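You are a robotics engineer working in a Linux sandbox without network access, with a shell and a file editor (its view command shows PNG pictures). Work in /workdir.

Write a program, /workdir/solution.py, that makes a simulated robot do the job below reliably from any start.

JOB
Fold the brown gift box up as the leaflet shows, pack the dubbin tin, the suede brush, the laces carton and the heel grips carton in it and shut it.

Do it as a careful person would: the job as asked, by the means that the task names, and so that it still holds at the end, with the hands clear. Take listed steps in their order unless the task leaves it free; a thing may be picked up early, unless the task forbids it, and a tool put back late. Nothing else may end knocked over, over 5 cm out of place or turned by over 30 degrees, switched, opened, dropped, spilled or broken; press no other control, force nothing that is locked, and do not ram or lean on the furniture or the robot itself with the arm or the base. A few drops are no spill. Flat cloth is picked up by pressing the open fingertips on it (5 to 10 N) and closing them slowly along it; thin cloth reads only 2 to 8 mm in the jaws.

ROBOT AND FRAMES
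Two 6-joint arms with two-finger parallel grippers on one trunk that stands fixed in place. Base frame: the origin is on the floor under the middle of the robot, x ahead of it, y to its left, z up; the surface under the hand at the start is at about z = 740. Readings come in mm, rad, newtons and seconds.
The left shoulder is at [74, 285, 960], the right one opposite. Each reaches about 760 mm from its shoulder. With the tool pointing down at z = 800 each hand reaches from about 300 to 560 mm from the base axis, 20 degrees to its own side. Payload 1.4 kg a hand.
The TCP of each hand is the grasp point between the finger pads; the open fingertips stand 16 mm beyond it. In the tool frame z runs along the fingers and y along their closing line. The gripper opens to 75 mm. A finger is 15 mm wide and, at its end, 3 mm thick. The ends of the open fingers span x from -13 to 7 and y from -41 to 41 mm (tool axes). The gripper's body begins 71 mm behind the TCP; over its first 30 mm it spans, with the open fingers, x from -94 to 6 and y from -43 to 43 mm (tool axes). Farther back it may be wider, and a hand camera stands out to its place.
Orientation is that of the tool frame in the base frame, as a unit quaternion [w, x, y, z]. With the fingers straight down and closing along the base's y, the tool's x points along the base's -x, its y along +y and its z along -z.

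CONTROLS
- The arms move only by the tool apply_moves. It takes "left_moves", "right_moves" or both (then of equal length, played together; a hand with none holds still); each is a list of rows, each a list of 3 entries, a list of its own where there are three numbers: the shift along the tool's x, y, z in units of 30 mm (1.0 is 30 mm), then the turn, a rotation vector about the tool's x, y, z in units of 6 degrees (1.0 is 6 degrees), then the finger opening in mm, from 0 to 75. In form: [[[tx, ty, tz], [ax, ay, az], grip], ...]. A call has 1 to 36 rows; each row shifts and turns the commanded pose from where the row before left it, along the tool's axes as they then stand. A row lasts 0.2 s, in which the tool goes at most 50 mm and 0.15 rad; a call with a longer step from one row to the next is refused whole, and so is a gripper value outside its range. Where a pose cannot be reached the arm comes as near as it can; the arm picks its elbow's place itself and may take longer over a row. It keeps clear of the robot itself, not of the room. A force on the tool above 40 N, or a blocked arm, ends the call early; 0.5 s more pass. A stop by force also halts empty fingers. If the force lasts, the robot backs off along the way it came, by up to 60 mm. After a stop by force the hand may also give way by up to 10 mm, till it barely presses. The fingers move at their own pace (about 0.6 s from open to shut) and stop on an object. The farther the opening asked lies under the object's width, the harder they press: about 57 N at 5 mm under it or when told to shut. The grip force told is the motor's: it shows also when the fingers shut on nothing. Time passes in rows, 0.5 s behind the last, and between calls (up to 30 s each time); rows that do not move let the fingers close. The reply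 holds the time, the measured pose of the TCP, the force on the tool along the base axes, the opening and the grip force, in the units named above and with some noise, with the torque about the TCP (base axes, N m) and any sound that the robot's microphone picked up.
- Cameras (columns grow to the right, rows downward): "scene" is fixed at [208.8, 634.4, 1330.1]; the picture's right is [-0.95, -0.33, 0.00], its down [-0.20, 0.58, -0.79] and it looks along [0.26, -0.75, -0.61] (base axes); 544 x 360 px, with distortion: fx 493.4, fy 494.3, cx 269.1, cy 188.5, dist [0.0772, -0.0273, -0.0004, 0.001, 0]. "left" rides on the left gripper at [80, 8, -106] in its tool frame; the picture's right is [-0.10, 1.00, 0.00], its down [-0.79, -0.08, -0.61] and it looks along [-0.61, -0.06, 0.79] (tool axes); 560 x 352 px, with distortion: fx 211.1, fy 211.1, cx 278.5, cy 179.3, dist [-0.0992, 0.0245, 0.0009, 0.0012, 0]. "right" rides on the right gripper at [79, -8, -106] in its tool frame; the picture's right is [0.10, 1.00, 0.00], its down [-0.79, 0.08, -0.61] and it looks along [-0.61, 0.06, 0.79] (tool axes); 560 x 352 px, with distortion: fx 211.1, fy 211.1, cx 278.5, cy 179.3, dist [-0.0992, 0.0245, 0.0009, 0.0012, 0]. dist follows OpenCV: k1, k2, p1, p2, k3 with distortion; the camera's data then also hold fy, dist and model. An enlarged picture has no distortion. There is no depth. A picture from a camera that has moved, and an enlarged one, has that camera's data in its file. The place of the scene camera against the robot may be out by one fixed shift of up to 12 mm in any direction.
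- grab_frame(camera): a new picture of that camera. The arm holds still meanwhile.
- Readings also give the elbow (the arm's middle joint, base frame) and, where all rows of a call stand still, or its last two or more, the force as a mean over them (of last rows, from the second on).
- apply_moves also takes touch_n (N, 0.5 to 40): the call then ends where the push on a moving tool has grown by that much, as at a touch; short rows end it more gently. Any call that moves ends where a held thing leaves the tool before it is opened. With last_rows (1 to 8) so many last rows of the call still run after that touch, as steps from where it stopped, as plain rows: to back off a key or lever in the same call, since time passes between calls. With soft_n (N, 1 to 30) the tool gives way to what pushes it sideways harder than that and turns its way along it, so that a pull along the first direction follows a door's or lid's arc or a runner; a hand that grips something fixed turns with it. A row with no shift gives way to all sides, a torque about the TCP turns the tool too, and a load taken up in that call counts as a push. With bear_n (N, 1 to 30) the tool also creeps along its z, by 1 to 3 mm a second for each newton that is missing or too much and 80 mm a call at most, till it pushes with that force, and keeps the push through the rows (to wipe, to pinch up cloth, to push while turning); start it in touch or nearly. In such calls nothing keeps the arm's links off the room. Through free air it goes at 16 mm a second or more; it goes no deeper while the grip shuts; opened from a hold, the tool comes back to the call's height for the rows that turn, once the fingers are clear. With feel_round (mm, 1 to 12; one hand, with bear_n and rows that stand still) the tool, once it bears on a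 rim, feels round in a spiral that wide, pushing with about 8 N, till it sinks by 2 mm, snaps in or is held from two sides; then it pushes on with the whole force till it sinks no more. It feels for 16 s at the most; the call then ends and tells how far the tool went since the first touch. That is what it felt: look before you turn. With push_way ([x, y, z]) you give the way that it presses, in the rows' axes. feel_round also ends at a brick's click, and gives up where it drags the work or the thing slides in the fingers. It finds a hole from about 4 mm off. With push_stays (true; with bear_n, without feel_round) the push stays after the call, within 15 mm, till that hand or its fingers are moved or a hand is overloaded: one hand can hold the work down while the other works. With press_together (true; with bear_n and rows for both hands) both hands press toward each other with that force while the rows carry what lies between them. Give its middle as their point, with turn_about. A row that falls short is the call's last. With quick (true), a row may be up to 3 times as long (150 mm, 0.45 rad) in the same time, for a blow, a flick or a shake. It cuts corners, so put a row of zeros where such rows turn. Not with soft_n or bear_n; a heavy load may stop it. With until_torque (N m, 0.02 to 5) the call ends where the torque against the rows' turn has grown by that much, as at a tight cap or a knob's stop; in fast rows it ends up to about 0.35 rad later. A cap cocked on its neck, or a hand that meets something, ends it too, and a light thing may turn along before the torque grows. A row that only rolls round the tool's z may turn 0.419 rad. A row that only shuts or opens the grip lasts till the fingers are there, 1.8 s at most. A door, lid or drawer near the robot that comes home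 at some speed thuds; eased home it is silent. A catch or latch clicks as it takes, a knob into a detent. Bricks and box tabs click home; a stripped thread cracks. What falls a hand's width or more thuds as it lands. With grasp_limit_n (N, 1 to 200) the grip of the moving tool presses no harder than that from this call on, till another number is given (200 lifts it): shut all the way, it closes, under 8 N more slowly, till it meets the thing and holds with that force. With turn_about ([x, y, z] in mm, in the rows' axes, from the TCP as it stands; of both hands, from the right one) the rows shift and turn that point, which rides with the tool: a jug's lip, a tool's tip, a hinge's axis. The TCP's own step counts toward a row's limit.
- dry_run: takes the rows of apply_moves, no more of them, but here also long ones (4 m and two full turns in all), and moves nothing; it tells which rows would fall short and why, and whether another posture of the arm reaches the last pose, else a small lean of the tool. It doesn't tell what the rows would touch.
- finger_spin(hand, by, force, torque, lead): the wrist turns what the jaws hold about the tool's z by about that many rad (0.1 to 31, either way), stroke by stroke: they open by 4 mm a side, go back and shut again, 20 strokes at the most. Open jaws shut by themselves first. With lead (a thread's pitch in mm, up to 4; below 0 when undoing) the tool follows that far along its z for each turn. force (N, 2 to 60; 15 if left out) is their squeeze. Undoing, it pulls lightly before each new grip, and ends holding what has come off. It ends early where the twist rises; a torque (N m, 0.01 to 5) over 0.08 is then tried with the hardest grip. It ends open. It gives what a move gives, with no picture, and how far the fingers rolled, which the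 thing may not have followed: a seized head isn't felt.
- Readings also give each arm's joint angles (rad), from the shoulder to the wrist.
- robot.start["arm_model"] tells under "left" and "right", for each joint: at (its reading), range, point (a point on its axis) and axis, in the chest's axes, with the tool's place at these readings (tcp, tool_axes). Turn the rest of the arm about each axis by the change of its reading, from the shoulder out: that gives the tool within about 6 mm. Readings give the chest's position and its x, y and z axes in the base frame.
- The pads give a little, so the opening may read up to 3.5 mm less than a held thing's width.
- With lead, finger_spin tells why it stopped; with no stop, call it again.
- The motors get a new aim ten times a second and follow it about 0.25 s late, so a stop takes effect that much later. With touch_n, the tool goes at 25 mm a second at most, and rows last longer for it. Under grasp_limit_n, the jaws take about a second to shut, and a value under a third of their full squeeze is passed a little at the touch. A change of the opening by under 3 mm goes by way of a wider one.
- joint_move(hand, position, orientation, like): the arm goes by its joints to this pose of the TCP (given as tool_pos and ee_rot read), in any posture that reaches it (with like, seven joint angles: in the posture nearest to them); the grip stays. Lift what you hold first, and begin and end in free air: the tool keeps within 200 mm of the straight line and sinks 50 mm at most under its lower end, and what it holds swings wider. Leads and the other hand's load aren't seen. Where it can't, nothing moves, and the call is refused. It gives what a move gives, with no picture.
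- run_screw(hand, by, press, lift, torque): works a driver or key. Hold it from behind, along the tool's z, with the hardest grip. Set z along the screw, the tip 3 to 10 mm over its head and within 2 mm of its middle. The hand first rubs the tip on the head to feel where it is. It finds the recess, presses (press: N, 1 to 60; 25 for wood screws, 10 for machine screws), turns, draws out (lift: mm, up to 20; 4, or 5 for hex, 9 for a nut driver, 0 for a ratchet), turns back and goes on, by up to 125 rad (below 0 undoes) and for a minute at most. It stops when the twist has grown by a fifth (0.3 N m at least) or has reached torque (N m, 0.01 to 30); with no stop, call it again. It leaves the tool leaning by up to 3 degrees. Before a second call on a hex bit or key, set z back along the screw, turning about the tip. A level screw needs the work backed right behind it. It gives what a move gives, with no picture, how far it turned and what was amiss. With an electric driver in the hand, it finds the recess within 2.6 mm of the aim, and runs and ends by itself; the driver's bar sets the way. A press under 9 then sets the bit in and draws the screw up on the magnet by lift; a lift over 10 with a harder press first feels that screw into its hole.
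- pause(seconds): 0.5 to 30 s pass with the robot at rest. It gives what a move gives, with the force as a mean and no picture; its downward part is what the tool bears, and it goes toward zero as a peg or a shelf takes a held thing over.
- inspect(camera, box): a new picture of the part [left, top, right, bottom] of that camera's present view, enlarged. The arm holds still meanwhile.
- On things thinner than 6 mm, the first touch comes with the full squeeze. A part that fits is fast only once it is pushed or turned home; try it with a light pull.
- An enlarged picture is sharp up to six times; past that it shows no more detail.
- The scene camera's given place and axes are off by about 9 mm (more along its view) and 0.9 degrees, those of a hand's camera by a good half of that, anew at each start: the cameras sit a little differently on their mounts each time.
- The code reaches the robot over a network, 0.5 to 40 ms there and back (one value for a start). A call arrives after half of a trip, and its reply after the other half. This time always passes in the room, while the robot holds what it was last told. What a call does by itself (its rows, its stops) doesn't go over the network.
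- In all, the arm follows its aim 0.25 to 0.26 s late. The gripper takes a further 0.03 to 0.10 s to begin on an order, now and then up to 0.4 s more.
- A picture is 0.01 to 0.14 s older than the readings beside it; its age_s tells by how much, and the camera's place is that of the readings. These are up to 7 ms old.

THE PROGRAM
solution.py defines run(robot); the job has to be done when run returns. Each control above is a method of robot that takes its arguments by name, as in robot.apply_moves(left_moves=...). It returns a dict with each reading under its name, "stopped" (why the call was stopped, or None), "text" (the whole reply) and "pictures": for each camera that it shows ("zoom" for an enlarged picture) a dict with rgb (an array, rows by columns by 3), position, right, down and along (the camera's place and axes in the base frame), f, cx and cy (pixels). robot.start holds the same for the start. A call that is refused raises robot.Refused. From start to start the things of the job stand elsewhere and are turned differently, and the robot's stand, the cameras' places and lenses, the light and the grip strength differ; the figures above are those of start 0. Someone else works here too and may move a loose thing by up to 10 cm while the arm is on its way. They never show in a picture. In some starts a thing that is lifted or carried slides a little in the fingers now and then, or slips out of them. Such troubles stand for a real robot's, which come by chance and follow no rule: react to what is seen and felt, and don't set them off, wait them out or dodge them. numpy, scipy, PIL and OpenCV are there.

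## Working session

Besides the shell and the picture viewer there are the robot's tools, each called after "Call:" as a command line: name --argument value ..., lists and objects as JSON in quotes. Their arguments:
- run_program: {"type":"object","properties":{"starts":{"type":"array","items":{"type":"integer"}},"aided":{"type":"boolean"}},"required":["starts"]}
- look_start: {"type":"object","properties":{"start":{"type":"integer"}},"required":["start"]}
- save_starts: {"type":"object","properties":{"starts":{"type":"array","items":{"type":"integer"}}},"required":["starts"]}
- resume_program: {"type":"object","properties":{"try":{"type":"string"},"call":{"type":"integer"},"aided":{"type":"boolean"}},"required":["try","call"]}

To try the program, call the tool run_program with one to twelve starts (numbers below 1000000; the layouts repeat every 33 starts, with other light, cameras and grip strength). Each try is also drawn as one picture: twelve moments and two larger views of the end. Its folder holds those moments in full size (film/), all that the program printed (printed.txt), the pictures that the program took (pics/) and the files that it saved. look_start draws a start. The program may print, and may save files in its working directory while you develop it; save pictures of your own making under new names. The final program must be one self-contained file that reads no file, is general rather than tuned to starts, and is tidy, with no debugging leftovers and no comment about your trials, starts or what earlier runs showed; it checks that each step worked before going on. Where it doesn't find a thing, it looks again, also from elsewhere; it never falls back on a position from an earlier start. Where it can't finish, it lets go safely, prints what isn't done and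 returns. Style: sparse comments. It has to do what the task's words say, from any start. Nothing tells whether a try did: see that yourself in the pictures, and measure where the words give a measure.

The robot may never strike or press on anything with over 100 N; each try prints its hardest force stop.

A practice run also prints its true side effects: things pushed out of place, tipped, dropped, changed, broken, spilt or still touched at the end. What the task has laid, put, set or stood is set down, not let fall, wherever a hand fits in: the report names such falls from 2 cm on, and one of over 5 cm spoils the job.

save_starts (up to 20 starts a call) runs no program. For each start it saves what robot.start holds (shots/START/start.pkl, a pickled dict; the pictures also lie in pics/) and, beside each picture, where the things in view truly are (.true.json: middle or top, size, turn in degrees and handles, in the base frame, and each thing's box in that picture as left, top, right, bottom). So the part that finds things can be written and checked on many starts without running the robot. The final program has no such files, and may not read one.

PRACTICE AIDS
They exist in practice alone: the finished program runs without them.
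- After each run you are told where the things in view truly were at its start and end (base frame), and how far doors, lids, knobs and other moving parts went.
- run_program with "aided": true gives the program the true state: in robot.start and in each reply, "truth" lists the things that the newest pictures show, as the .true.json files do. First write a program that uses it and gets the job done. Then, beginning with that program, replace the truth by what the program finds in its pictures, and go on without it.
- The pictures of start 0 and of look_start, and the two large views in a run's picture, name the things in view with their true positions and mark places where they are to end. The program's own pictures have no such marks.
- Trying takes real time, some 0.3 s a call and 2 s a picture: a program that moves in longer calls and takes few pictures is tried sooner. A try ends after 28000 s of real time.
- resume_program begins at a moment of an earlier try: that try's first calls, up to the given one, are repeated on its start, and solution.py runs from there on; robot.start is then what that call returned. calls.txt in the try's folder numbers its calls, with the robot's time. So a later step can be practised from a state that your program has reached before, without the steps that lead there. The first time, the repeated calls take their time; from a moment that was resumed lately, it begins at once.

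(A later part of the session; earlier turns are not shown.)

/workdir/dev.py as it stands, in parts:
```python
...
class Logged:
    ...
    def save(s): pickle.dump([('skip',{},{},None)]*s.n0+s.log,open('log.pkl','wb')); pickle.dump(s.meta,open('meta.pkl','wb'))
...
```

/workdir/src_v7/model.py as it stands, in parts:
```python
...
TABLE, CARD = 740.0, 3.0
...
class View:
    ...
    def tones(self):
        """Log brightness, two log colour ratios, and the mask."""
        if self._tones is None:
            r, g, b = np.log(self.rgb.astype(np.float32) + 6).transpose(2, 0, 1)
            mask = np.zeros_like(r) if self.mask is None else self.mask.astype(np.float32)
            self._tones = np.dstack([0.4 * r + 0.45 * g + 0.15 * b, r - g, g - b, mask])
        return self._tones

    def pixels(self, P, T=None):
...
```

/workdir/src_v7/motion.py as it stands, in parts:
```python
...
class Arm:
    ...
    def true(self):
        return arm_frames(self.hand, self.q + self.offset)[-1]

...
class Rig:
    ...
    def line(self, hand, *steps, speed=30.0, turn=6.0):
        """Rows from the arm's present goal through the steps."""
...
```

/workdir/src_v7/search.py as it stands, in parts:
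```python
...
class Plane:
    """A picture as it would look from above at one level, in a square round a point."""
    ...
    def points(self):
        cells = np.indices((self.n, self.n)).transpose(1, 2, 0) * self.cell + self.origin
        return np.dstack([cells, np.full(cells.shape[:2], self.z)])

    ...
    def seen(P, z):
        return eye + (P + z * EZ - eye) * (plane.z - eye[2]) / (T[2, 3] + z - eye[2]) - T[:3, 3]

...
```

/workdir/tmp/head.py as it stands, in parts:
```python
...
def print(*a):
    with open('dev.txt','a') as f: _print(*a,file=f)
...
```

View /workdir/runs/083_start151/film.png

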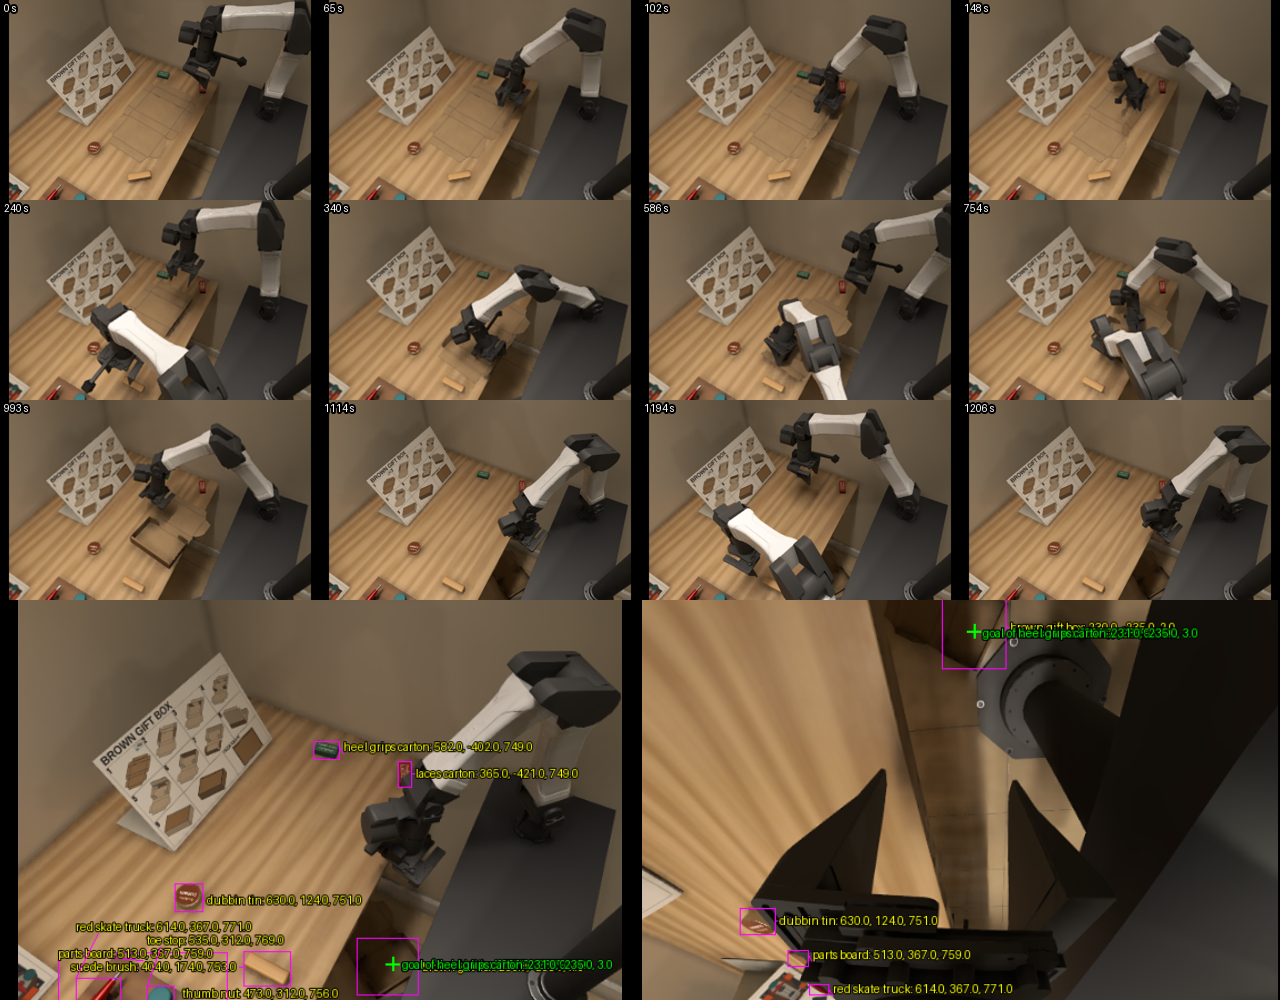

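```bash
cd /workdir && sed -n 1,163p src/search.py; ls runs/083_start151 runs/083_start151/pics | head -50
```

```text
# ---------------------------------------------------------------- searching pictures

class Plane:
    """A picture as it would look from above at one level, in a square round a point."""

    def __init__(self, view, camera, z, centre, half, cell):
        self.view, self.camera, self.z, self.cell = view, camera, z, cell
        self.n = fft.next_fast_len(int(2 * half / cell))
        self.origin = np.asarray(centre[:2], float) - self.n * cell / 2
        fine = (np.indices((2 * self.n, 2 * self.n)).transpose(1, 2, 0) / 2 - 0.25) * cell + self.origin
        points = np.dstack([fine, np.full(fine.shape[:2], z)])
        px = np.where(((points - camera[:3, 3]) @ camera[:3, 2] > 20)[..., None], view.pixels(points, camera), -9)
        tones = cv2.remap(view.tones(), px.astype(np.float32), None, cv2.INTER_LINEAR, borderValue=(0, 0, 0, 1))
        seen = cv2.erode((tones[..., 3] < 0.01).astype(np.uint8), np.ones((7, 7), np.uint8))
        light = cv2.GaussianBlur(tones[..., :3], (0, 0), 0.8) * np.float32([1, 1.2, 1.2])
        slope = cv2.Sobel(light, -1, 0, 1) + 1j * cv2.Sobel(light, -1, 1, 0)
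        power = (abs(slope) ** 2).sum(2)
        field = seen * (slope * slope).sum(2) / (power + 6 * np.median(power[seen > 0] if seen.any() else power) + 1e-6)
        self.tones, field = (a.reshape(self.n, 2, self.n, 2, -1).mean((1, 3)) for a in (tones, field))
        near, far = (ndimage.gaussian_filter(field[..., 0], s) for s in (0.9, 4))
        self.edges = fft.fft2((near - far).astype(np.complex64))
        self.seen = self.tones[..., 3] < 0.01
        self.tint = self.tones[..., :3] - (np.median(self.tones[self.seen, :3], 0) if self.seen.any() else 0)
        self.dark = fft.fft2(np.clip(-0.35 - self.tint[..., 0], 0, 0.6) / 0.6 * self.seen)

    def points(self):
        cells = np.indices((self.n, self.n)).transpose(1, 2, 0) * self.cell + self.origin
        return np.dstack([cells, np.full(cells.shape[:2], self.z)])

    def summed(self, spectrum, offsets, weights):
        pattern = np.zeros((self.n, self.n), np.complex64)
        np.add.at(pattern, tuple(np.round(offsets[:, :2] / self.cell).astype(int).T % self.n), weights)
        return fft.ifft2(spectrum * fft.fft2(pattern).conj()).real

    def match(self, offsets, normals):
        """For each cell, how well edges with these normals lie at these offsets from it."""
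        return self.summed(self.edges, offsets, (normals[:, :2] @ (1, 1j)) ** 2)

    def peaks(self, values, turns, centre, radius, count, spacing):
        """The best places (value, x, y, turn) within the radius of the centre, from a map for each turn."""
        cells = self.points()[..., :2]
        values, found = np.where(np.linalg.norm(cells - centre[:2], axis=2) < radius, values, -9e9), []
        for _ in range(count):
            k, i, j = np.unravel_index(values.argmax(), values.shape)
            found.append((values[k, i, j], *cells[i, j], turns[k]))
            r = int(spacing / self.cell)
            values[abs(wrap(turns - turns[k])) < 25, max(i - r, 0):i + r + 1, max(j - r, 0):j + r + 1] = -9e9
        return found


def search_box(view, camera, angles, centre, radius, turns):
    """Likely places of the box, the best first."""
    plane, maps = Plane(view, camera, TABLE + 2, centre, radius + 200, 3.0), []
    down = View({"rgb": view.rgb[:1, :1], "right": EY, "down": EX, "along": -EZ, "position": camera[:3, 3], "f": 200, "cx": 9e3, "cy": 9e3})
    down.size = vec(18e3, 18e3)
    for turn in turns:
        sight = Sight(down, inv(lying((*centre[:2], turn))) @ down.T, angles, 0)
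        maps.append(plane.match(down.on_level(sight.px, plane.z)[:, :2] - centre[:2], sight.normal[:, ::-1]))
    return plane.peaks(np.array(maps), turns, centre, radius, 4, 25)


def search_wall(view, camera):
    """The y at which the wood of the bench ends on the right, in a list if it is plain to see."""
    plane = Plane(view, camera, TABLE, (430, -490), 130, 2.5)
    warm = np.ma.median(np.ma.array(plane.tones[..., 1] + plane.tones[..., 2], mask=~plane.seen), 0).filled(np.nan)
    steps = np.nan_to_num(np.convolve(warm, [1] * 6 + [0] + [-1] * 6, "same") / 6)[12:-12]
    y = plane.origin[1] + plane.cell * (12 + steps.argmax())
    print("   wall step", round(y), round(float(steps.max()), 2))  #dev
    return [y] if steps.max() > 0.08 else []


def search_edge(view, camera):
    """The x at which the bench begins, in a list if it is plain to see."""
    plane = Plane(view, camera, TABLE, (200, np.clip(camera[1, 3], -250, 50)), 125, 2.5)
    wood = np.ma.array(plane.tones[..., :3] @ (-0.25, 1, 1), mask=~plane.seen)
    steps = np.ma.median(wood[4:] - wood[:-4], 1).filled(0) * (plane.seen.sum(1)[2:-2] > 25)
    return [plane.origin[0] + plane.cell * (2 + steps.argmax())] if steps.max() > 0.12 else []


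def print_match(views, z):
    """How alike two (view, camera in the box frame) show the print on the lid if that lies level at z."""
    u, v = np.mgrid[-45:52, -85:86]
    inks = []
    for view, camera in views:
        px = view.pixels(np.stack([u, v, np.full(u.shape, z)], -1), camera).astype(np.float32)
        tones = cv2.remap(view.tones(), px, None, cv2.INTER_LINEAR, borderValue=(0, 0, 0, 1))
        light = ndimage.gaussian_filter(tones[..., 0], 0.8)
        ink = np.clip(ndimage.grey_closing(light, 7) - light - 0.04, 0, 0.3)
        inks.append((ink - ndimage.gaussian_filter(ink, 4)) * (ndimage.maximum_filter(tones[..., 3], 9) < 0.05))
    return float(cv2.matchTemplate(inks[0], inks[1][7:-7, 7:-7], cv2.TM_CCOEFF_NORMED).max())


# An item's top against the table round it, with the spread: log brightness, log red/green, log green/blue.
TINTS = {
    "laces carton": ((-0.25, 0.38, -0.14), (0.45, 0.17, 0.1)),
    "heel grips carton": ((-0.35, -0.48, -0.11), (0.4, 0.14, 0.08)),
    "suede brush": ((-0.03, 0.05, 0.12), (0.24, 0.05, 0.09)),
    "dubbin tin": ((-0.5, 0.24, 0.03), (0.42, 0.2, 0.22)),
}


def likeness(item, tint):
    mean, spread = TINTS[item.name]
    return 1 / (1 + ((((tint - mean) / spread) ** 2).sum(-1) / 6) ** 2)


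def item_map(item, T, plane):
    """For each cell of the plane, how well it shows the item there, as seen when it lies at T."""
    half, eye = item.size / 2, plane.camera[:3, 3]
    if item.round:
        out = np.array([(math.cos(a), math.sin(a), 0) for a in np.arange(56) * math.pi / 28])
        rim = out * half[0]
    else:
        rim, out = np.array([(s * half[k] * e + t * (EX + EY - e), s * e) for k, e in enumerate((EX, EY)) for s in (1, -1)
                             for t in np.linspace(-1, 1, int(half[1 - k] / 1.5)) * (half[1 - k] - 3)]).transpose(1, 0, 2)
    rim, out = move_pts(T, rim), out @ T[:3, :3].T

    def seen(P, z):
        return eye + (P + z * EZ - eye) * (plane.z - eye[2]) / (T[2, 3] + z - eye[2]) - T[:3, 3]

    rim -= out * (item.bristles or item.round)
    top, foot = seen(rim, item.size[2] - 2.5 * item.bristles), seen(rim, 0)
    side, across = ((foot - top) * out).sum(1) > 2.5, out @ T[:3, 1]
    parts = [plane.match(np.r_[top[k], foot[k & side]], np.r_[out[k], out[k & side]]) / (k.sum() + (k & side).sum())
             for k in (across > 0.6, across < -0.6, abs(across) <= 0.6)]
    value = 1 / np.mean([1 / (np.maximum(p, 0) + 0.04) for p in parts], 0) - 0.04
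    if item.bristles:
        band = ((top + 2 * foot) / 3)[((foot - top) * out).sum(1) > np.where(abs(across) > 0.6, 6, 18)]
        dark = plane.summed(plane.dark, np.r_[band, top - 7 * out], np.r_[np.full(len(band), 1 / (len(band) + 3)), np.full(len(top), -2 / len(top))])
        value *= np.maximum(1 - 0.5 * len(band) / (len(band) + 3) + 1.3 * dark, 0)
    return value


def fit_item(view, camera, item, place):
    """How well the picture shows the item near that place, and where."""
    plane = Plane(view, camera, TABLE + item.size[2], place, 90, 1.8)
    turns = place[2] + (vec(0) if item.round else np.arange(-8, 9, 2))
    maps = np.array([item_map(item, lying((*place[:2], turn)), plane) for turn in turns])
    value, *place = plane.peaks(maps, turns, vec(*place), 14, 1, 0)[0]
    local = abs(move_pts(inv(lying(place)), plane.points())[..., :2])
    beyond = np.linalg.norm(local, axis=2) - item.size[0] / 2 if item.round else (local - item.size[:2] / 2).max(2)
    inner, ring = (plane.tint[part & plane.seen] for part in (beyond < -5, abs(beyond - 25) < 12))
    if len(inner) < 0.6 * (beyond < -5).sum() or len(ring) < 200:
        return 0.0, vec(*place)
    table = np.median(ring[ring[:, 0] >= np.percentile(ring[:, 0], 30)], 0)
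    return value * likeness(item, np.median(inner, 0) - table), vec(*place)


def search_item(view, camera, item, low, high):
    """Likely places of the item between two corners of the table, as (value, place), the best first."""
    turns, found = vec(0) if item.round else np.arange(0, 180, 7.5), []
    for centre in product(*(np.linspace(a, b, 2 * math.ceil((b - a) / 130) + 1)[1::2] for a, b in zip(low, high))):
        d = vec(*centre, TABLE) - camera[:3, 3]
        if -d[2] < 0.5 * np.linalg.norm(d) or d @ camera[:3, 2] < 20 or not view.inside(view.pixels(d + camera[:3, 3], camera), -60):
            continue
        plane = Plane(view, camera, TABLE + item.size[2], centre, 160, 2.5)
        like = 0.3 + cv2.blur(likeness(item, cv2.blur(plane.tint, (5, 5))) * plane.seen, (5, 5))
        maps = np.array([item_map(item, lying((*centre, turn)), plane) * like for turn in turns])
        found += plane.peaks(maps, turns, vec(*centre), 94, 2, 20)
    found = [fit_item(view, camera, item, p[1:]) for p in sorted(found, reverse=True)[:6]]
    return sorted(found, key=lambda f: -f[0])
runs/083_start151:
calls.txt
ck_find-things_20_56.0.pkl
ck_fold-left-back-ear-in_264_564.7.pkl
ck_fold-left-front-ear-in_216_457.3.pkl
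ck_fold-left-wing-up_555_1091.6.pkl
ck_fold-right-back-ear-in_246_527.1.pkl
ck_fold-right-front-ear-in_231_492.4.pkl
ck_fold-sides-up_197_411.9.pkl
ck_roll-front-wall-over_439_887.5.pkl
ck_turn-box_198_412.9.pkl
dev.txt
film
film.png
log.pkl
meta.pkl
pics
printed.txt
solution.py

runs/083_start151/pics:
000_left.json
000_left.png
000_right.json
000_right.png
000_scene.json
000_scene.png
001_left.json
001_left.png
002_right.json
002_right.png
003_zoom.json
003_zoom.png
007_left.json
007_left.png
008_right.json
008_right.png
012_left.json
012_left.png
013_right.json
013_right.png
017_left.json
017_left.png
018_right.json
018_right.png
022_left.json
022_left.png
023_right.json
023_right.png
029_right.json
```

```bash
cd /workdir && cat > tmp/t2.py <<'E'
from fake import *
import pickle,json,glob
from PIL import Image,ImageDraw
ims=[]
def true_edge(s):
    t=json.load(open(glob.glob(f'shots/{s}/pics/*scene*true.json')[0]))
    t=t if isinstance(t,list) else t.get('things',t)
    for o in t:
        if o['name']=='skate wheel': return o['middle'][0]-95
for s in range(33):
    st=pickle.load(open(f'shots/{s}/start.pkl','rb')); v=View(st['pictures']['scene'])
    P=Plane(v,v.T,TABLE,(230,-50),330,2.5)
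    e=true_edge(s)
    wood=np.ma.array(P.tones[...,:3]@(-0.25,1,1),mask=~P.seen)
    br=np.ma.array(P.tones[...,0],mask=~P.seen)
    pts=P.points(); px=v.pixels(pts,v.T).astype(np.float32)
    rgb=cv2.remap(v.rgb,px,None,cv2.INTER_LINEAR)
    i0,i1=[int((x-P.origin[0])/2.5) for x in(90,360)]
    im=Image.fromarray(rgb[i0:i1]); d=ImageDraw.Draw(im)
    if e: k=(e-P.origin[0])/2.5-i0; d.line((0,k,12,k),fill=(255,0,0)); d.line((im.width-12,k,im.width,k),fill=(255,0,0))
    d.text((15,2),str(s)); ims.append(im)
w,h=ims[0].size
M=Image.new('RGB',(w*5,h*7))
for k,im in enumerate(ims): M.paste(im,(k%5*w,k//5*h))
M.save('tmp/m.png'); print(M.size)
E
./py tmp/t2.py
```

```text
Traceback (most recent call last):
  File "/workdir/tmp/t2.py", line 13, in <module>
    e=true_edge(s)
  File "/workdir/tmp/t2.py", line 9, in true_edge
    if o['name']=='skate wheel': return o['middle'][0]-95
                                        ~^^^^^^^^^^
KeyError: 'middle'
```

View /workdir/tmp/m.png

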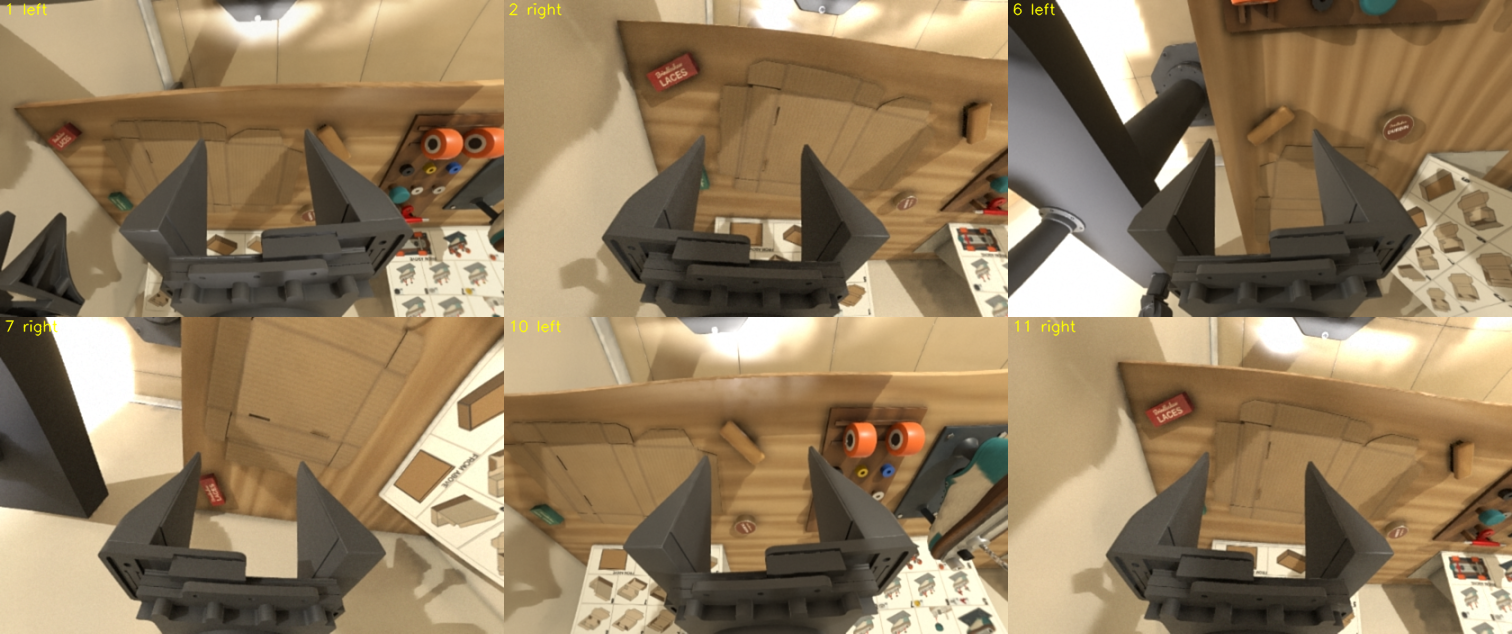

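```bash
cd /workdir && sed -i "s/return o\['middle'\]\[0\]-95/return (o.get('middle') or o.get('top'))[0]-95/" tmp/t2.py && ./py tmp/t2.py
```

```text
Traceback (most recent call last):
  File "/workdir/tmp/t2.py", line 13, in <module>
    e=true_edge(s)
  File "/workdir/tmp/t2.py", line 9, in true_edge
    if o['name']=='skate wheel': return (o.get('middle') or o.get('top'))[0]-95
                                        ~~~~~~~~~~~~~~~~~~~~~~~~~~~~~~~~~^^^
TypeError: 'NoneType' object is not subscriptable
```

View /workdir/tmp/m.png

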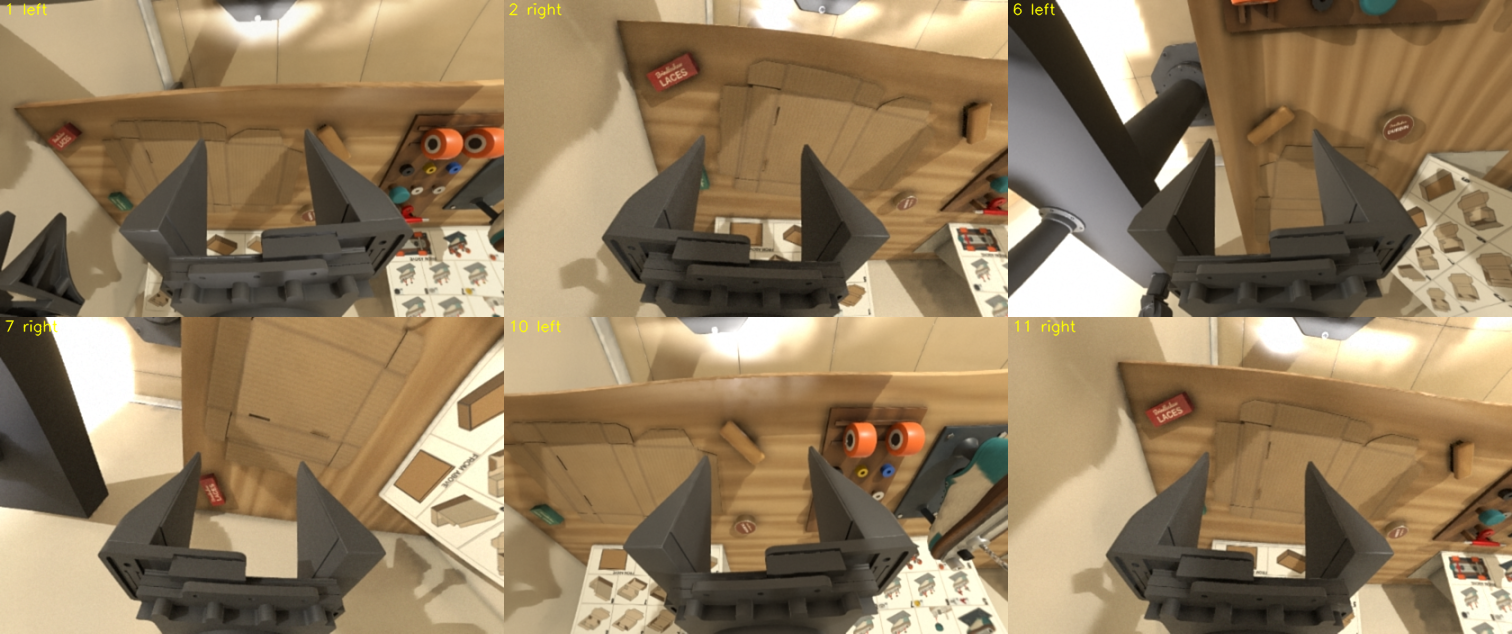

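```bash
cd /workdir && grep -o '"skate wheel".\{0,200\}' shots/0/pics/*scene*true.json | head -2; head -c 400 shots/0/pics/*scene*true.json; cat fake.py | head -40
```

```text
{"time_s": 0.0, "things": [{"name": "brown gift box", "centre": [367.0, -118.0, 741.0], "size": [203.0, 135.0, 3.0], "yaw": -68.0, "tilt": 0, "foot_top_z": [740.0, 743.0], "box": [278, 154, 360, 221]}, {"name": "dubbin tin", "centre": [206.0, 142.0, 751.0], "size": [54.0, 54.0, 22.0], "yaw": -173.0, "tilt": 0, "foot_top_z": [740.0, 762.0], "box": [360, 283, 398, 321]}, {"name": "brown gift box ins"""Kinematic stand-in: runs the job's planning without the simulator."""
from lib import *
WALLS=json.load(open('/workdir/tmp/walls.json'))
class FakeRobot:
    def __init__(s,start): s.start=start; s.n=0
class FakeRig(Rig):
    hold=None
    def play(s,left=None,right=None,**o):
        for h,p in(('left',left),('right',right)):
            if not p: continue
            a=s.arm[h]
            if min(a.room(x.T) for x in p)<-0.005: raise Trouble(f'the {h} hand cannot reach')
            a.goal=p[-1]; a.q=joints_for(h,p[-1].T)[0]; a.q_goal=a.q.copy(); a.width=max(p[-1].grip,s.hold or 0) ; s.rows+=len(p); s.log.append((h,p))
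        s.calls+=1; return s.last
    def grip(s,h,w,limit):
        a=s.arm[h]; a.goal=Step(a.goal.T,w,a.goal.force,a.goal.at); a.width=max(w,s.hold or 0); s.calls+=1
    def settle(s,*a,**k): pass
    def wait(s,*a): pass
def fake_job(layout,place=None,angles={},noise=0):
    st=pickle.load(open(f'/workdir/shots/{layout}/start.pkl','rb')); T=shot_truth(layout); b=T['brown gift box']
    J=Job(FakeRobot(st)); J.rig=FakeRig(J.robot); J.rig.rows=J.rig.calls=0; J.rig.log=[]
    J.world=World(J.rig,place if place is not None else (*b['centre'][:2],wrap(b['yaw']+90)))
    for k,v in angles.items(): J.world.expect(k,v)
    J.true_items={n:Item(n,lying((*T[n]['centre'][:2],T[n]['yaw']))) for n in ITEMS}
    J.true_wall=WALLS[layout]
    return J
World.picture=lambda *a,**k:None
Job.inside=Job.look=Job.mark=Job.find_box=lambda *a,**k:None
Job.find=World.take=lambda *a,**k:True
def _fi(J,names,*a):
    for p in LOOKOUTS: J.lookout(p)
    J.items=J.true_items; J.walls=[J.true_wall]
Job.find_items=_fi
_pick=Job.pick
def _pk(J,name,*a):
    J.rig.hold=J.items[name].size[1]-1.5
    try: return _pick(J,name,*a)
    finally: J.rig.hold=None
Job.pick=_pk
FOLDED={n:88 for n in FOLDS}; FOLDED.update(back=47,lid=1,flap=54)
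```

```bash
cd /workdir && sed -i "s/(o.get('middle') or o.get('top'))\[0\]-95/o['centre'][0]-95/" tmp/t2.py && ./py tmp/t2.py
```

```text
(1320, 756)
```

View /workdir/tmp/m.png

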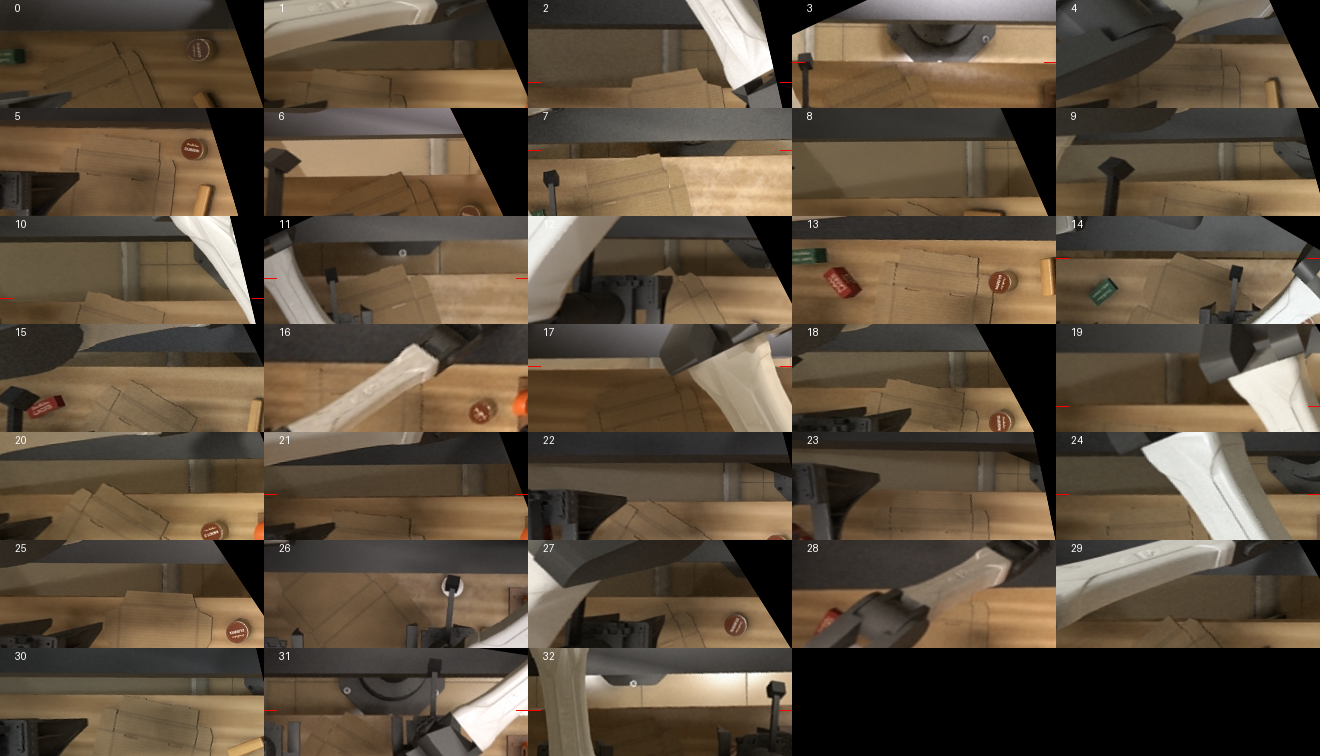

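```bash
cd /workdir && cat > tmp/t3.py <<'E'
from fake import *
import pickle,json,glob
def true_edge(s):
    for f in glob.glob(f'shots/{s}/pics/*true.json'):
        for o in json.load(open(f))['things']:
            if o['name']=='skate wheel': return o['centre'][0]-95
def prof(view,camera,centre,half):
    plane=Plane(view,camera,TABLE,centre,half,2.5)
    x=plane.origin[0]+plane.cell*(2+np.arange(plane.n-4))
    d=np.where((plane.seen[4:]&plane.seen[:-4])[...,None],(plane.tones[4:]-plane.tones[:-4])[...,:3]*(1,3,3),np.nan)
    ok=(np.isfinite(d[...,0]).sum(1)>40)&(x>125)&(x<345)
    st=np.zeros(len(x)); m=np.nanmedian(d[ok],1); st[ok]=np.linalg.norm(m,axis=1)
    return x,st
def peaks(x,st): return [(int(x[i]),round(float(st[i]),2)) for i in range(1,len(x)-1) if st[i]>0.1 and st[i]==st[max(i-4,0):i+5].max()]
for s in range(33):
    st=pickle.load(open(f'shots/{s}/start.pkl','rb')); v=View(st['pictures']['scene'])
    print(s,true_edge(s),peaks(*prof(v,v.T,(230,-100),330)))
for r in sorted(glob.glob('runs/08[23]_start*')):
    s=int(r.split('start')[1]); d=json.load(open(r+'/pics/000_scene.json'))
    import PIL.Image as I
    d['rgb']=np.array(I.open(r+'/pics/000_scene.png').convert('RGB'))
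    try: v=View(d); print(s,true_edge(s%33),peaks(*prof(v,v.T,(230,-100),330)))
    except Exception as e: print(e,d.keys()); break
E
./py tmp/t3.py 2>&1 | grep -v Warn
```

```text
0 None [(165, 1.0)]
1 None [(190, 0.66), (267, 0.47), (342, 0.14)]
2 297.0 [(162, 0.73), (302, 0.13)]
3 247.0 [(140, 1.03), (245, 0.71)]
4 None [(177, 0.23), (197, 0.37)]
5 None [(140, 0.78), (250, 0.14)]
6 None [(157, 0.86), (260, 0.93)]
7 197.0 [(172, 0.76), (212, 0.64)]
8 None [(165, 0.77), (312, 0.33)]
9 None [(167, 0.63), (245, 0.13), (270, 0.55)]
10 297.0 [(140, 0.69), (155, 0.84), (300, 0.2)]
11 247.0 [(152, 0.62), (237, 0.44)]
12 None [(140, 0.59), (192, 0.18), (240, 0.42)]
13 None [(147, 1.35)]
14 197.0 [(177, 0.98), (197, 0.84)]
15 None [(157, 0.73), (195, 0.63)]
16 None [(185, 0.79)]
17 197.0 [(175, 0.58), (202, 0.78)]
18 None [(155, 0.67), (247, 0.38)]
19 297.0 [(160, 0.45), (292, 0.51)]
20 None [(157, 0.75), (245, 0.36)]
21 247.0 [(170, 0.8), (255, 0.38), (327, 0.15)]
22 None [(145, 0.66), (165, 0.45), (182, 0.16), (262, 0.26)]
23 None [(132, 0.52), (162, 0.13), (232, 0.24), (337, 0.11)]
24 247.0 [(137, 0.42), (150, 0.41), (247, 0.27)]
25 None [(147, 0.71), (235, 0.38)]
26 None [(170, 0.88)]
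27 None [(232, 0.52)]
28 None [(210, 0.76)]
29 None [(177, 0.2), (285, 0.37)]
30 None [(152, 0.79), (205, 0.56)]
31 247.0 [(162, 0.97), (180, 0.11), (232, 0.13), (255, 0.19)]
32 247.0 [(155, 0.62), (235, 0.91), (267, 0.11)]
100 None [(232, 0.36), (267, 0.13)]
101 297.0 [(187, 0.38), (322, 0.64)]
113 197.0 [(165, 0.84), (195, 0.49)]
117 None [(202, 0.49), (242, 0.74)]
118 297.0 [(197, 0.14), (310, 0.58)]
121 None [(170, 0.76), (250, 0.36)]
125 None [(165, 0.85)]
127 None [(232, 0.86)]
98 247.0 [(172, 0.37), (255, 0.44)]
99 None [(192, 0.67)]
131 247.0 [(210, 0.33), (277, 0.26), (310, 0.1)]
132 None [(195, 0.19)]
133 None [(157, 0.23), (235, 0.12)]
134 297.0 [(150, 1.02), (297, 0.41)]
138 None [(132, 1.12), (235, 0.78), (272, 0.12)]
143 247.0 [(180, 0.13), (257, 0.37)]
147 None [(160, 0.71), (202, 0.52)]
151 297.0 [(172, 0.67), (212, 0.12), (307, 1.0)]
158 None [(167, 0.65), (287, 0.14)]
160 None [(170, 0.86)]
```

```bash
cd /workdir && cat > tmp/t4.py <<'E'
exec(open('tmp/t3.py').read().split('for s in range(33)')[0])
import PIL.Image as I
for r in sorted(glob.glob('runs/083_start*'))+sorted(glob.glob('runs/082_start1[01]*')):
    s=int(r.split('start')[1]); out=[]
    for f in sorted(glob.glob(r+'/pics/0[01]*_[lr]*.json'))[4:8]:
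        d=json.load(open(f)); d['rgb']=np.array(I.open(f[:-4]+'png').convert('RGB')); v=View(d)
        out.append(peaks(*prof(v,v.T,(230,np.clip(v.T[1,3],-200,0)),230)))
    print(s,true_edge(s%33),out)
E
./py tmp/t4.py 2>&1 | grep -v Warn; grep -n "def take" -A45 src/world.py; awk '/CKPT pack-dubbin/{f=1} f' runs/083_start143/dev.txt | grep -vE "outcomes|cpu|most" | cut -c1-220 | head -40
```

```text
131 247.0 [[(256, 0.34)], [(216, 0.2), (238, 0.42), (283, 0.12), (321, 0.11)], [(246, 0.57)], [(198, 0.11), (218, 0.28)]]
132 None [[(168, 0.12), (233, 0.12)], [(133, 1.03), (181, 0.11), (266, 0.11)], [], []]
133 None [[(241, 0.41)], [(126, 0.43), (251, 0.37)], [(216, 0.18), (243, 0.47), (276, 0.1)], [(233, 0.16), (248, 0.18)]]
134 297.0 [[(263, 0.13)], [(141, 2.23), (313, 1.08)], [(268, 0.17)], [(243, 0.13), (308, 0.72)]]
138 None [[(246, 0.93)], [(231, 1.35), (271, 0.11)], [(233, 0.82)], [(201, 0.16), (226, 0.45)]]
143 247.0 [[(258, 0.27)], [(146, 1.56), (271, 0.4)], [(256, 0.37)], [(268, 0.29)]]
147 None [[(126, 0.21), (243, 0.11), (318, 0.11)], [(171, 0.29), (333, 0.12)], [], []]
151 297.0 [[(126, 0.14), (188, 0.11), (278, 0.4)], [(218, 0.13), (271, 0.21), (288, 0.54)], [(223, 0.28), (268, 0.14)], [(206, 0.13), (236, 0.55), (263, 0.16), (291, 0.84)]]
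158 None [[(136, 0.41)], [(126, 1.59), (158, 0.14)], [], []]
160 None [[(146, 0.29)], [(128, 1.61), (161, 1.35), (263, 0.1), (288, 0.11), (326, 0.1)], [], [(223, 0.1)]]
100 None [[(238, 0.15), (323, 0.11), (341, 0.1)], [(126, 0.94), (251, 1.32)], [(236, 0.54), (268, 0.14), (313, 0.1), (343, 0.11)], [(253, 0.94)]]
101 297.0 [[(266, 0.1)], [(133, 2.24), (311, 1.15)], [(268, 0.15)], [(241, 0.15), (288, 0.17), (308, 0.72)]]
113 197.0 [[(181, 0.15)], [(191, 0.28), (308, 0.12), (343, 0.14)], [], []]
117 None [[(251, 0.22)], [(243, 0.41)], [(241, 0.35), (258, 0.62)], [(216, 0.25), (233, 0.16)]]
118 297.0 [[(283, 0.57)], [(296, 1.11)], [(266, 0.48), (303, 0.15)], [(221, 0.2), (301, 0.27)]]
102:    def take(self, hand, view):
103-        """Takes the picture into account if it shows the box about as believed."""
104-        priors = [self.supposing(folds) for folds in self.outcomes or [{}]]
105-        tried = [(*self.fitted(hand, view, *prior), prior) for prior in priors]
106-        fit, mean, cov, prior = max(tried, key=lambda t: (t[0].quality - 0.27) * t[0].count)
107-        self.fit = fit  #dev
108-        self.outcomes and print("   outcomes", [(round(t[0].quality, 2), t[0].count) for t in tried])  #dev
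109-        if fit.count < 25 or fit.quality < 0.32:
110-            self.mean, self.cov = prior
111-            return False
112-        self.believe(mean, cov)
113-        self.outcomes = []
114-        return True
115-
116-    def measure(self, hand, view, name):
117-        """Reads a fold's angle off a picture that has been taken into account, however far it is from the belief."""
118-        tried, values = scan_fold(view, inv(self.box) @ self.camera(hand), self.angles, name, -6, 126)
119-        near = abs(tried - self.angles[name]) < 5
120-        best = np.argmax(values + 0.7 * near + 0.1 * values * near)
121-        print("   measure", name, round(self.angles[name]), "->", tried[best], values[best].round(1), values[abs(tried - tried[best]) > 14].max().round(1))  #dev
122-        if values[best] > 1.5 and not near[best]:
123-            self.expect(name, tried[best], 4)
124-
125-    def try_place(self, views, place, doubt):
126-        """The belief after the pictures, with the box near that place: (merit, quality, mean, cov)."""
127-        mean, cov, fits = self.mean.copy(), self.cov.copy(), []
128-        mean[24:27], cov[24:27], cov[:, 24:27] = place, 0, 0
129-        cov[24:27, 24:27] = np.diag(vec(doubt, doubt, 2.5) ** 2)
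130-        for hand, view in views.items():
131-            fit, *after = self.fitted(hand, view, mean, cov)
132-            fits.append(fit)
133-            if fit.count >= 25 and fit.quality > 0.33:
134-                mean, cov = after
135-        quality = max((f.quality for f in fits if f.count >= 60), default=0)
136-        return sum((f.quality - 0.3) * f.count for f in fits), quality, mean, cov
137-
138-    def search(self, views, places, doubt):
139-        """Looks for the box at these places, and at those that would look much like the best of them."""
140-        tried = [self.try_place(views, place, doubt) for place in places]
141-        x, y, turn = max(tried, key=lambda t: t[0])[2][24:27]
142-        twins = [(43, 0), (-43, 0)] + [(u, 180) for u in (-43, 0, 43, 110)] * bool(max(self.mean[27:]) < 20)
143-        tried += [self.try_place(views, (*move_pts(lying((x, y, turn)), u * EX)[:2], wrap(turn + more)), 10) for u, more in twins]
144-        _, quality, mean, cov = max(tried, key=lambda t: t[0])
145-        print("search", [(round(t[0]), round(t[1], 2)) for t in tried], mean[24:27])  #dev
146-        if quality > 0.41:
147-            self.believe(mean, cov)
CKPT pack-dubbin-tin call 639
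   lies dubbin tin [-22.9 -39.2  14. ] -56 0
   lies suede brush [-35.   57.3  16. ] 89 0
   lies laces carton [ 26.6 -26.8  12. ] -89 0
   lies heel grips carton [24.3 52.4 12. ] -89 0
shut [(10.0, -1, 0), (10.0, -1, 0)]
642 look left ok q=0.40 n=199 d[-16, -3]+0 box[417, 51, 741]y258t0 wt=90 fw=89 iw=89 Lfe=90 Rfe=90 Ls=89 Rs=89 Lbe=85 Rbe=85 bw=43
649 look right ok q=0.32 n=86 d[-16, -3]-0 box[417, 51, 741]y258t0 fw=89 iw=89 wt=90 Rfe=90 Lfe=90 flap=55 lid=6 Rs=89 Ls=89 Lw=92
652 claw at [23.7  2.6 75.1] err [-0.1  2.6  1.4] F [ 6.3 -3.3  8.5] w 63.2 1.0 box[417, 56, 741]y258t0 fw=89 iw=89 wt=90 bw=91 lid=53 Lfe=90 Rfe=90 Lbe=90 Rbe=90 flap=54
655 look left ok q=0.47 n=86 d[-15, -5]-1 !lid~57 !flap~54 !Lbe~83 !Rbe~85 box[417, 56, 741]y258t0 bw=91 lid=62 Lbe=90 flap=44 Rbe=90 Lw=92 Rw=90 Ls=89 Rs=89 wt=90
   measure flap 54 -> 51 7.9 5.7
662 landed at [-60.8   0.3  82. ] err [-0.3  0.3 -7.2] F [-1.1  1.3  4.1] w 0.0 16.3 box[418, 57, 741]y258t0 flap=58 bw=89 lid=68 wt=90 iw=89 fw=89 Lbe=90 Rbe=89 Lw=92 Rfe=90
664 bent at [-46.7   0.3  70.8] err [ 2.2  0.3 -5.2] F [-14.5   0.8   7.4] w 0.0 16.2 box[418, 58, 742]y259t1 flap=56 bw=86 wt=90 lid=82 iw=89 fw=89 Lbe=89 Rbe=89 Lfe=90 Rfe=90
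   STOP 665 stopped in row 6 (right hand): the arm was blocked; the commanded pose is n
TROUBLE 665 Trouble('stopped in row 6 (right hand): the arm was blocked; the commanded pose is now the measured one') ['shut2339', 'tuck_flap2298', 'both2250']
666 trouble at [-55.4   0.5  54.3] err [-1.4  0.5  4.8] F [-1.1  0.1  1.1] w 0.0 16.5 box[418, 57, 741]y259t0 flap=38 wt=90 bw=87 iw=89 fw=89 lid=88 Lbe=89 Lfe=90 Rfe=90 Rbe=89
TROUBLE 672 Trouble('the box does not get to its place') ['recover2384', 'place_box2359', 'shift_box1834']
673 trouble at [-57.5  -2.8  98.7] err [-4.  -4.2 -0.8] F [ 0.6 -1.7 -3.6] w 0.0 16.1 box[419, 60, 741]y259t0 flap=47 lid=69 wt=90 bw=83 iw=89 fw=89 Lbe=89 Lw=90 Rfe=90 Rbe=89
   print 0.47 0.18 0.16 box[419, 60, 741]y259t0 Rfe=90 wt=90 fw=89 iw=89 Rs=89 Lfe=90 Rw=88
   print 0.57 0.39 0.09 box[419, 60, 741]y259t0 wt=90 fw=89 Rfe=90 iw=89 Lfe=90 flap=50 Rs=89 Rw=88
   print 0.57 0.27 0.1 box[419, 60, 741]y259t0 wt=90 fw=89 Rfe=90 iw=89 Lfe=90 flap=50 Rs=89 Rw=88
shut [(10.0, -1, 0), (10.0, -1, 0)]
686 look left ok q=0.42 n=216 d[-11, -6]-2 !flap~45 box[419, 60, 741]y259t0 wt=90 fw=89 iw=89 Rfe=90 Lfe=90 Rs=89 Ls=89 flap=50 lid=48 Rbe=86
693 look right ok q=0.47 n=90 d[-10, -4]-1 !flap~45 box[419, 59, 741]y259t0 fw=89 iw=89 wt=90 Lfe=90 lid=48 Rfe=90 flap=50 bw=50 Ls=89 Rs=89
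699 claw at [34.1  3.2 65.9] err [ 5.   3.2 -3.2] F [ 8.7 -5.2  4.7] w 63.0 0.6 box[419, 60, 741]y259t0 fw=89 iw=89 wt=90 bw=83 lid=68 Lfe=90 Rfe=90 Lbe=89 flap=50 Rbe=89
702 look left ok q=0.42 n=117 d[-10, -3]-1 !bw~92 !lid~57 !Lbe~83 box[418, 60, 741]y259t0 bw=84 lid=71 Lbe=89 flap=45 Rbe=89 Lw=90 Rw=88 Ls=89 wt=90 iw=89
   measure flap 45 -> 42 7.0 4.7
709 landed at [-57.5   1.3  89.4] err [ 4.2  1.3 -4. ] F [0.1 0.3 3.4] w 0.0 17.0 box[418, 61, 741]y259t0 flap=50 bw=84 lid=70 wt=90 Lbe=89 iw=89 fw=89 Rbe=89 Lw=90 Lfe=90
711 bent at [-35.5  -1.   77.5] err [13.4 -1.   1.5] F [-14.7  -7.4   8.2] w 0.0 15.8 box[417, 62, 742]y259t0 flap=122 bw=83 lid=70 wt=90 iw=89 fw=89 Lbe=89 Rbe=89 Lfe=90 Lw=90
713 lowered at [-42.7  -0.   59.8] err [11.3 -0.  10.3] F [-14.7  -2.1   8.7] w 0.0 15.8 box[418, 61, 742]y259t1 flap=113 wt=90 bw=85 lid=78 iw=89 fw=89 Lbe=89 Rbe=89 Lfe=90 Rfe=90
715 off at [-85.1  -2.4  80.2] err [ 1.6 -2.4 -1.6] F [ 0.1 -1.1 -3.6] w 0.0 16.0 box[417, 56, 741]y258t0 bw=89 lid=94 wt=90 Lbe=92 fw=89 iw=89 Rbe=92 flap=86 Lw=88 Rfe=90
   print 0.33 0.78 0.16 box[417, 56, 741]y258t0 Rfe=90 wt=90 fw=89 iw=89 flap=85 Rs=90 Rw=88 lid=95 Lfe=90
CKPT shut-lid call 723
END box[417, 56, 741]y258t0 Rfe=90 Rs=90
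```

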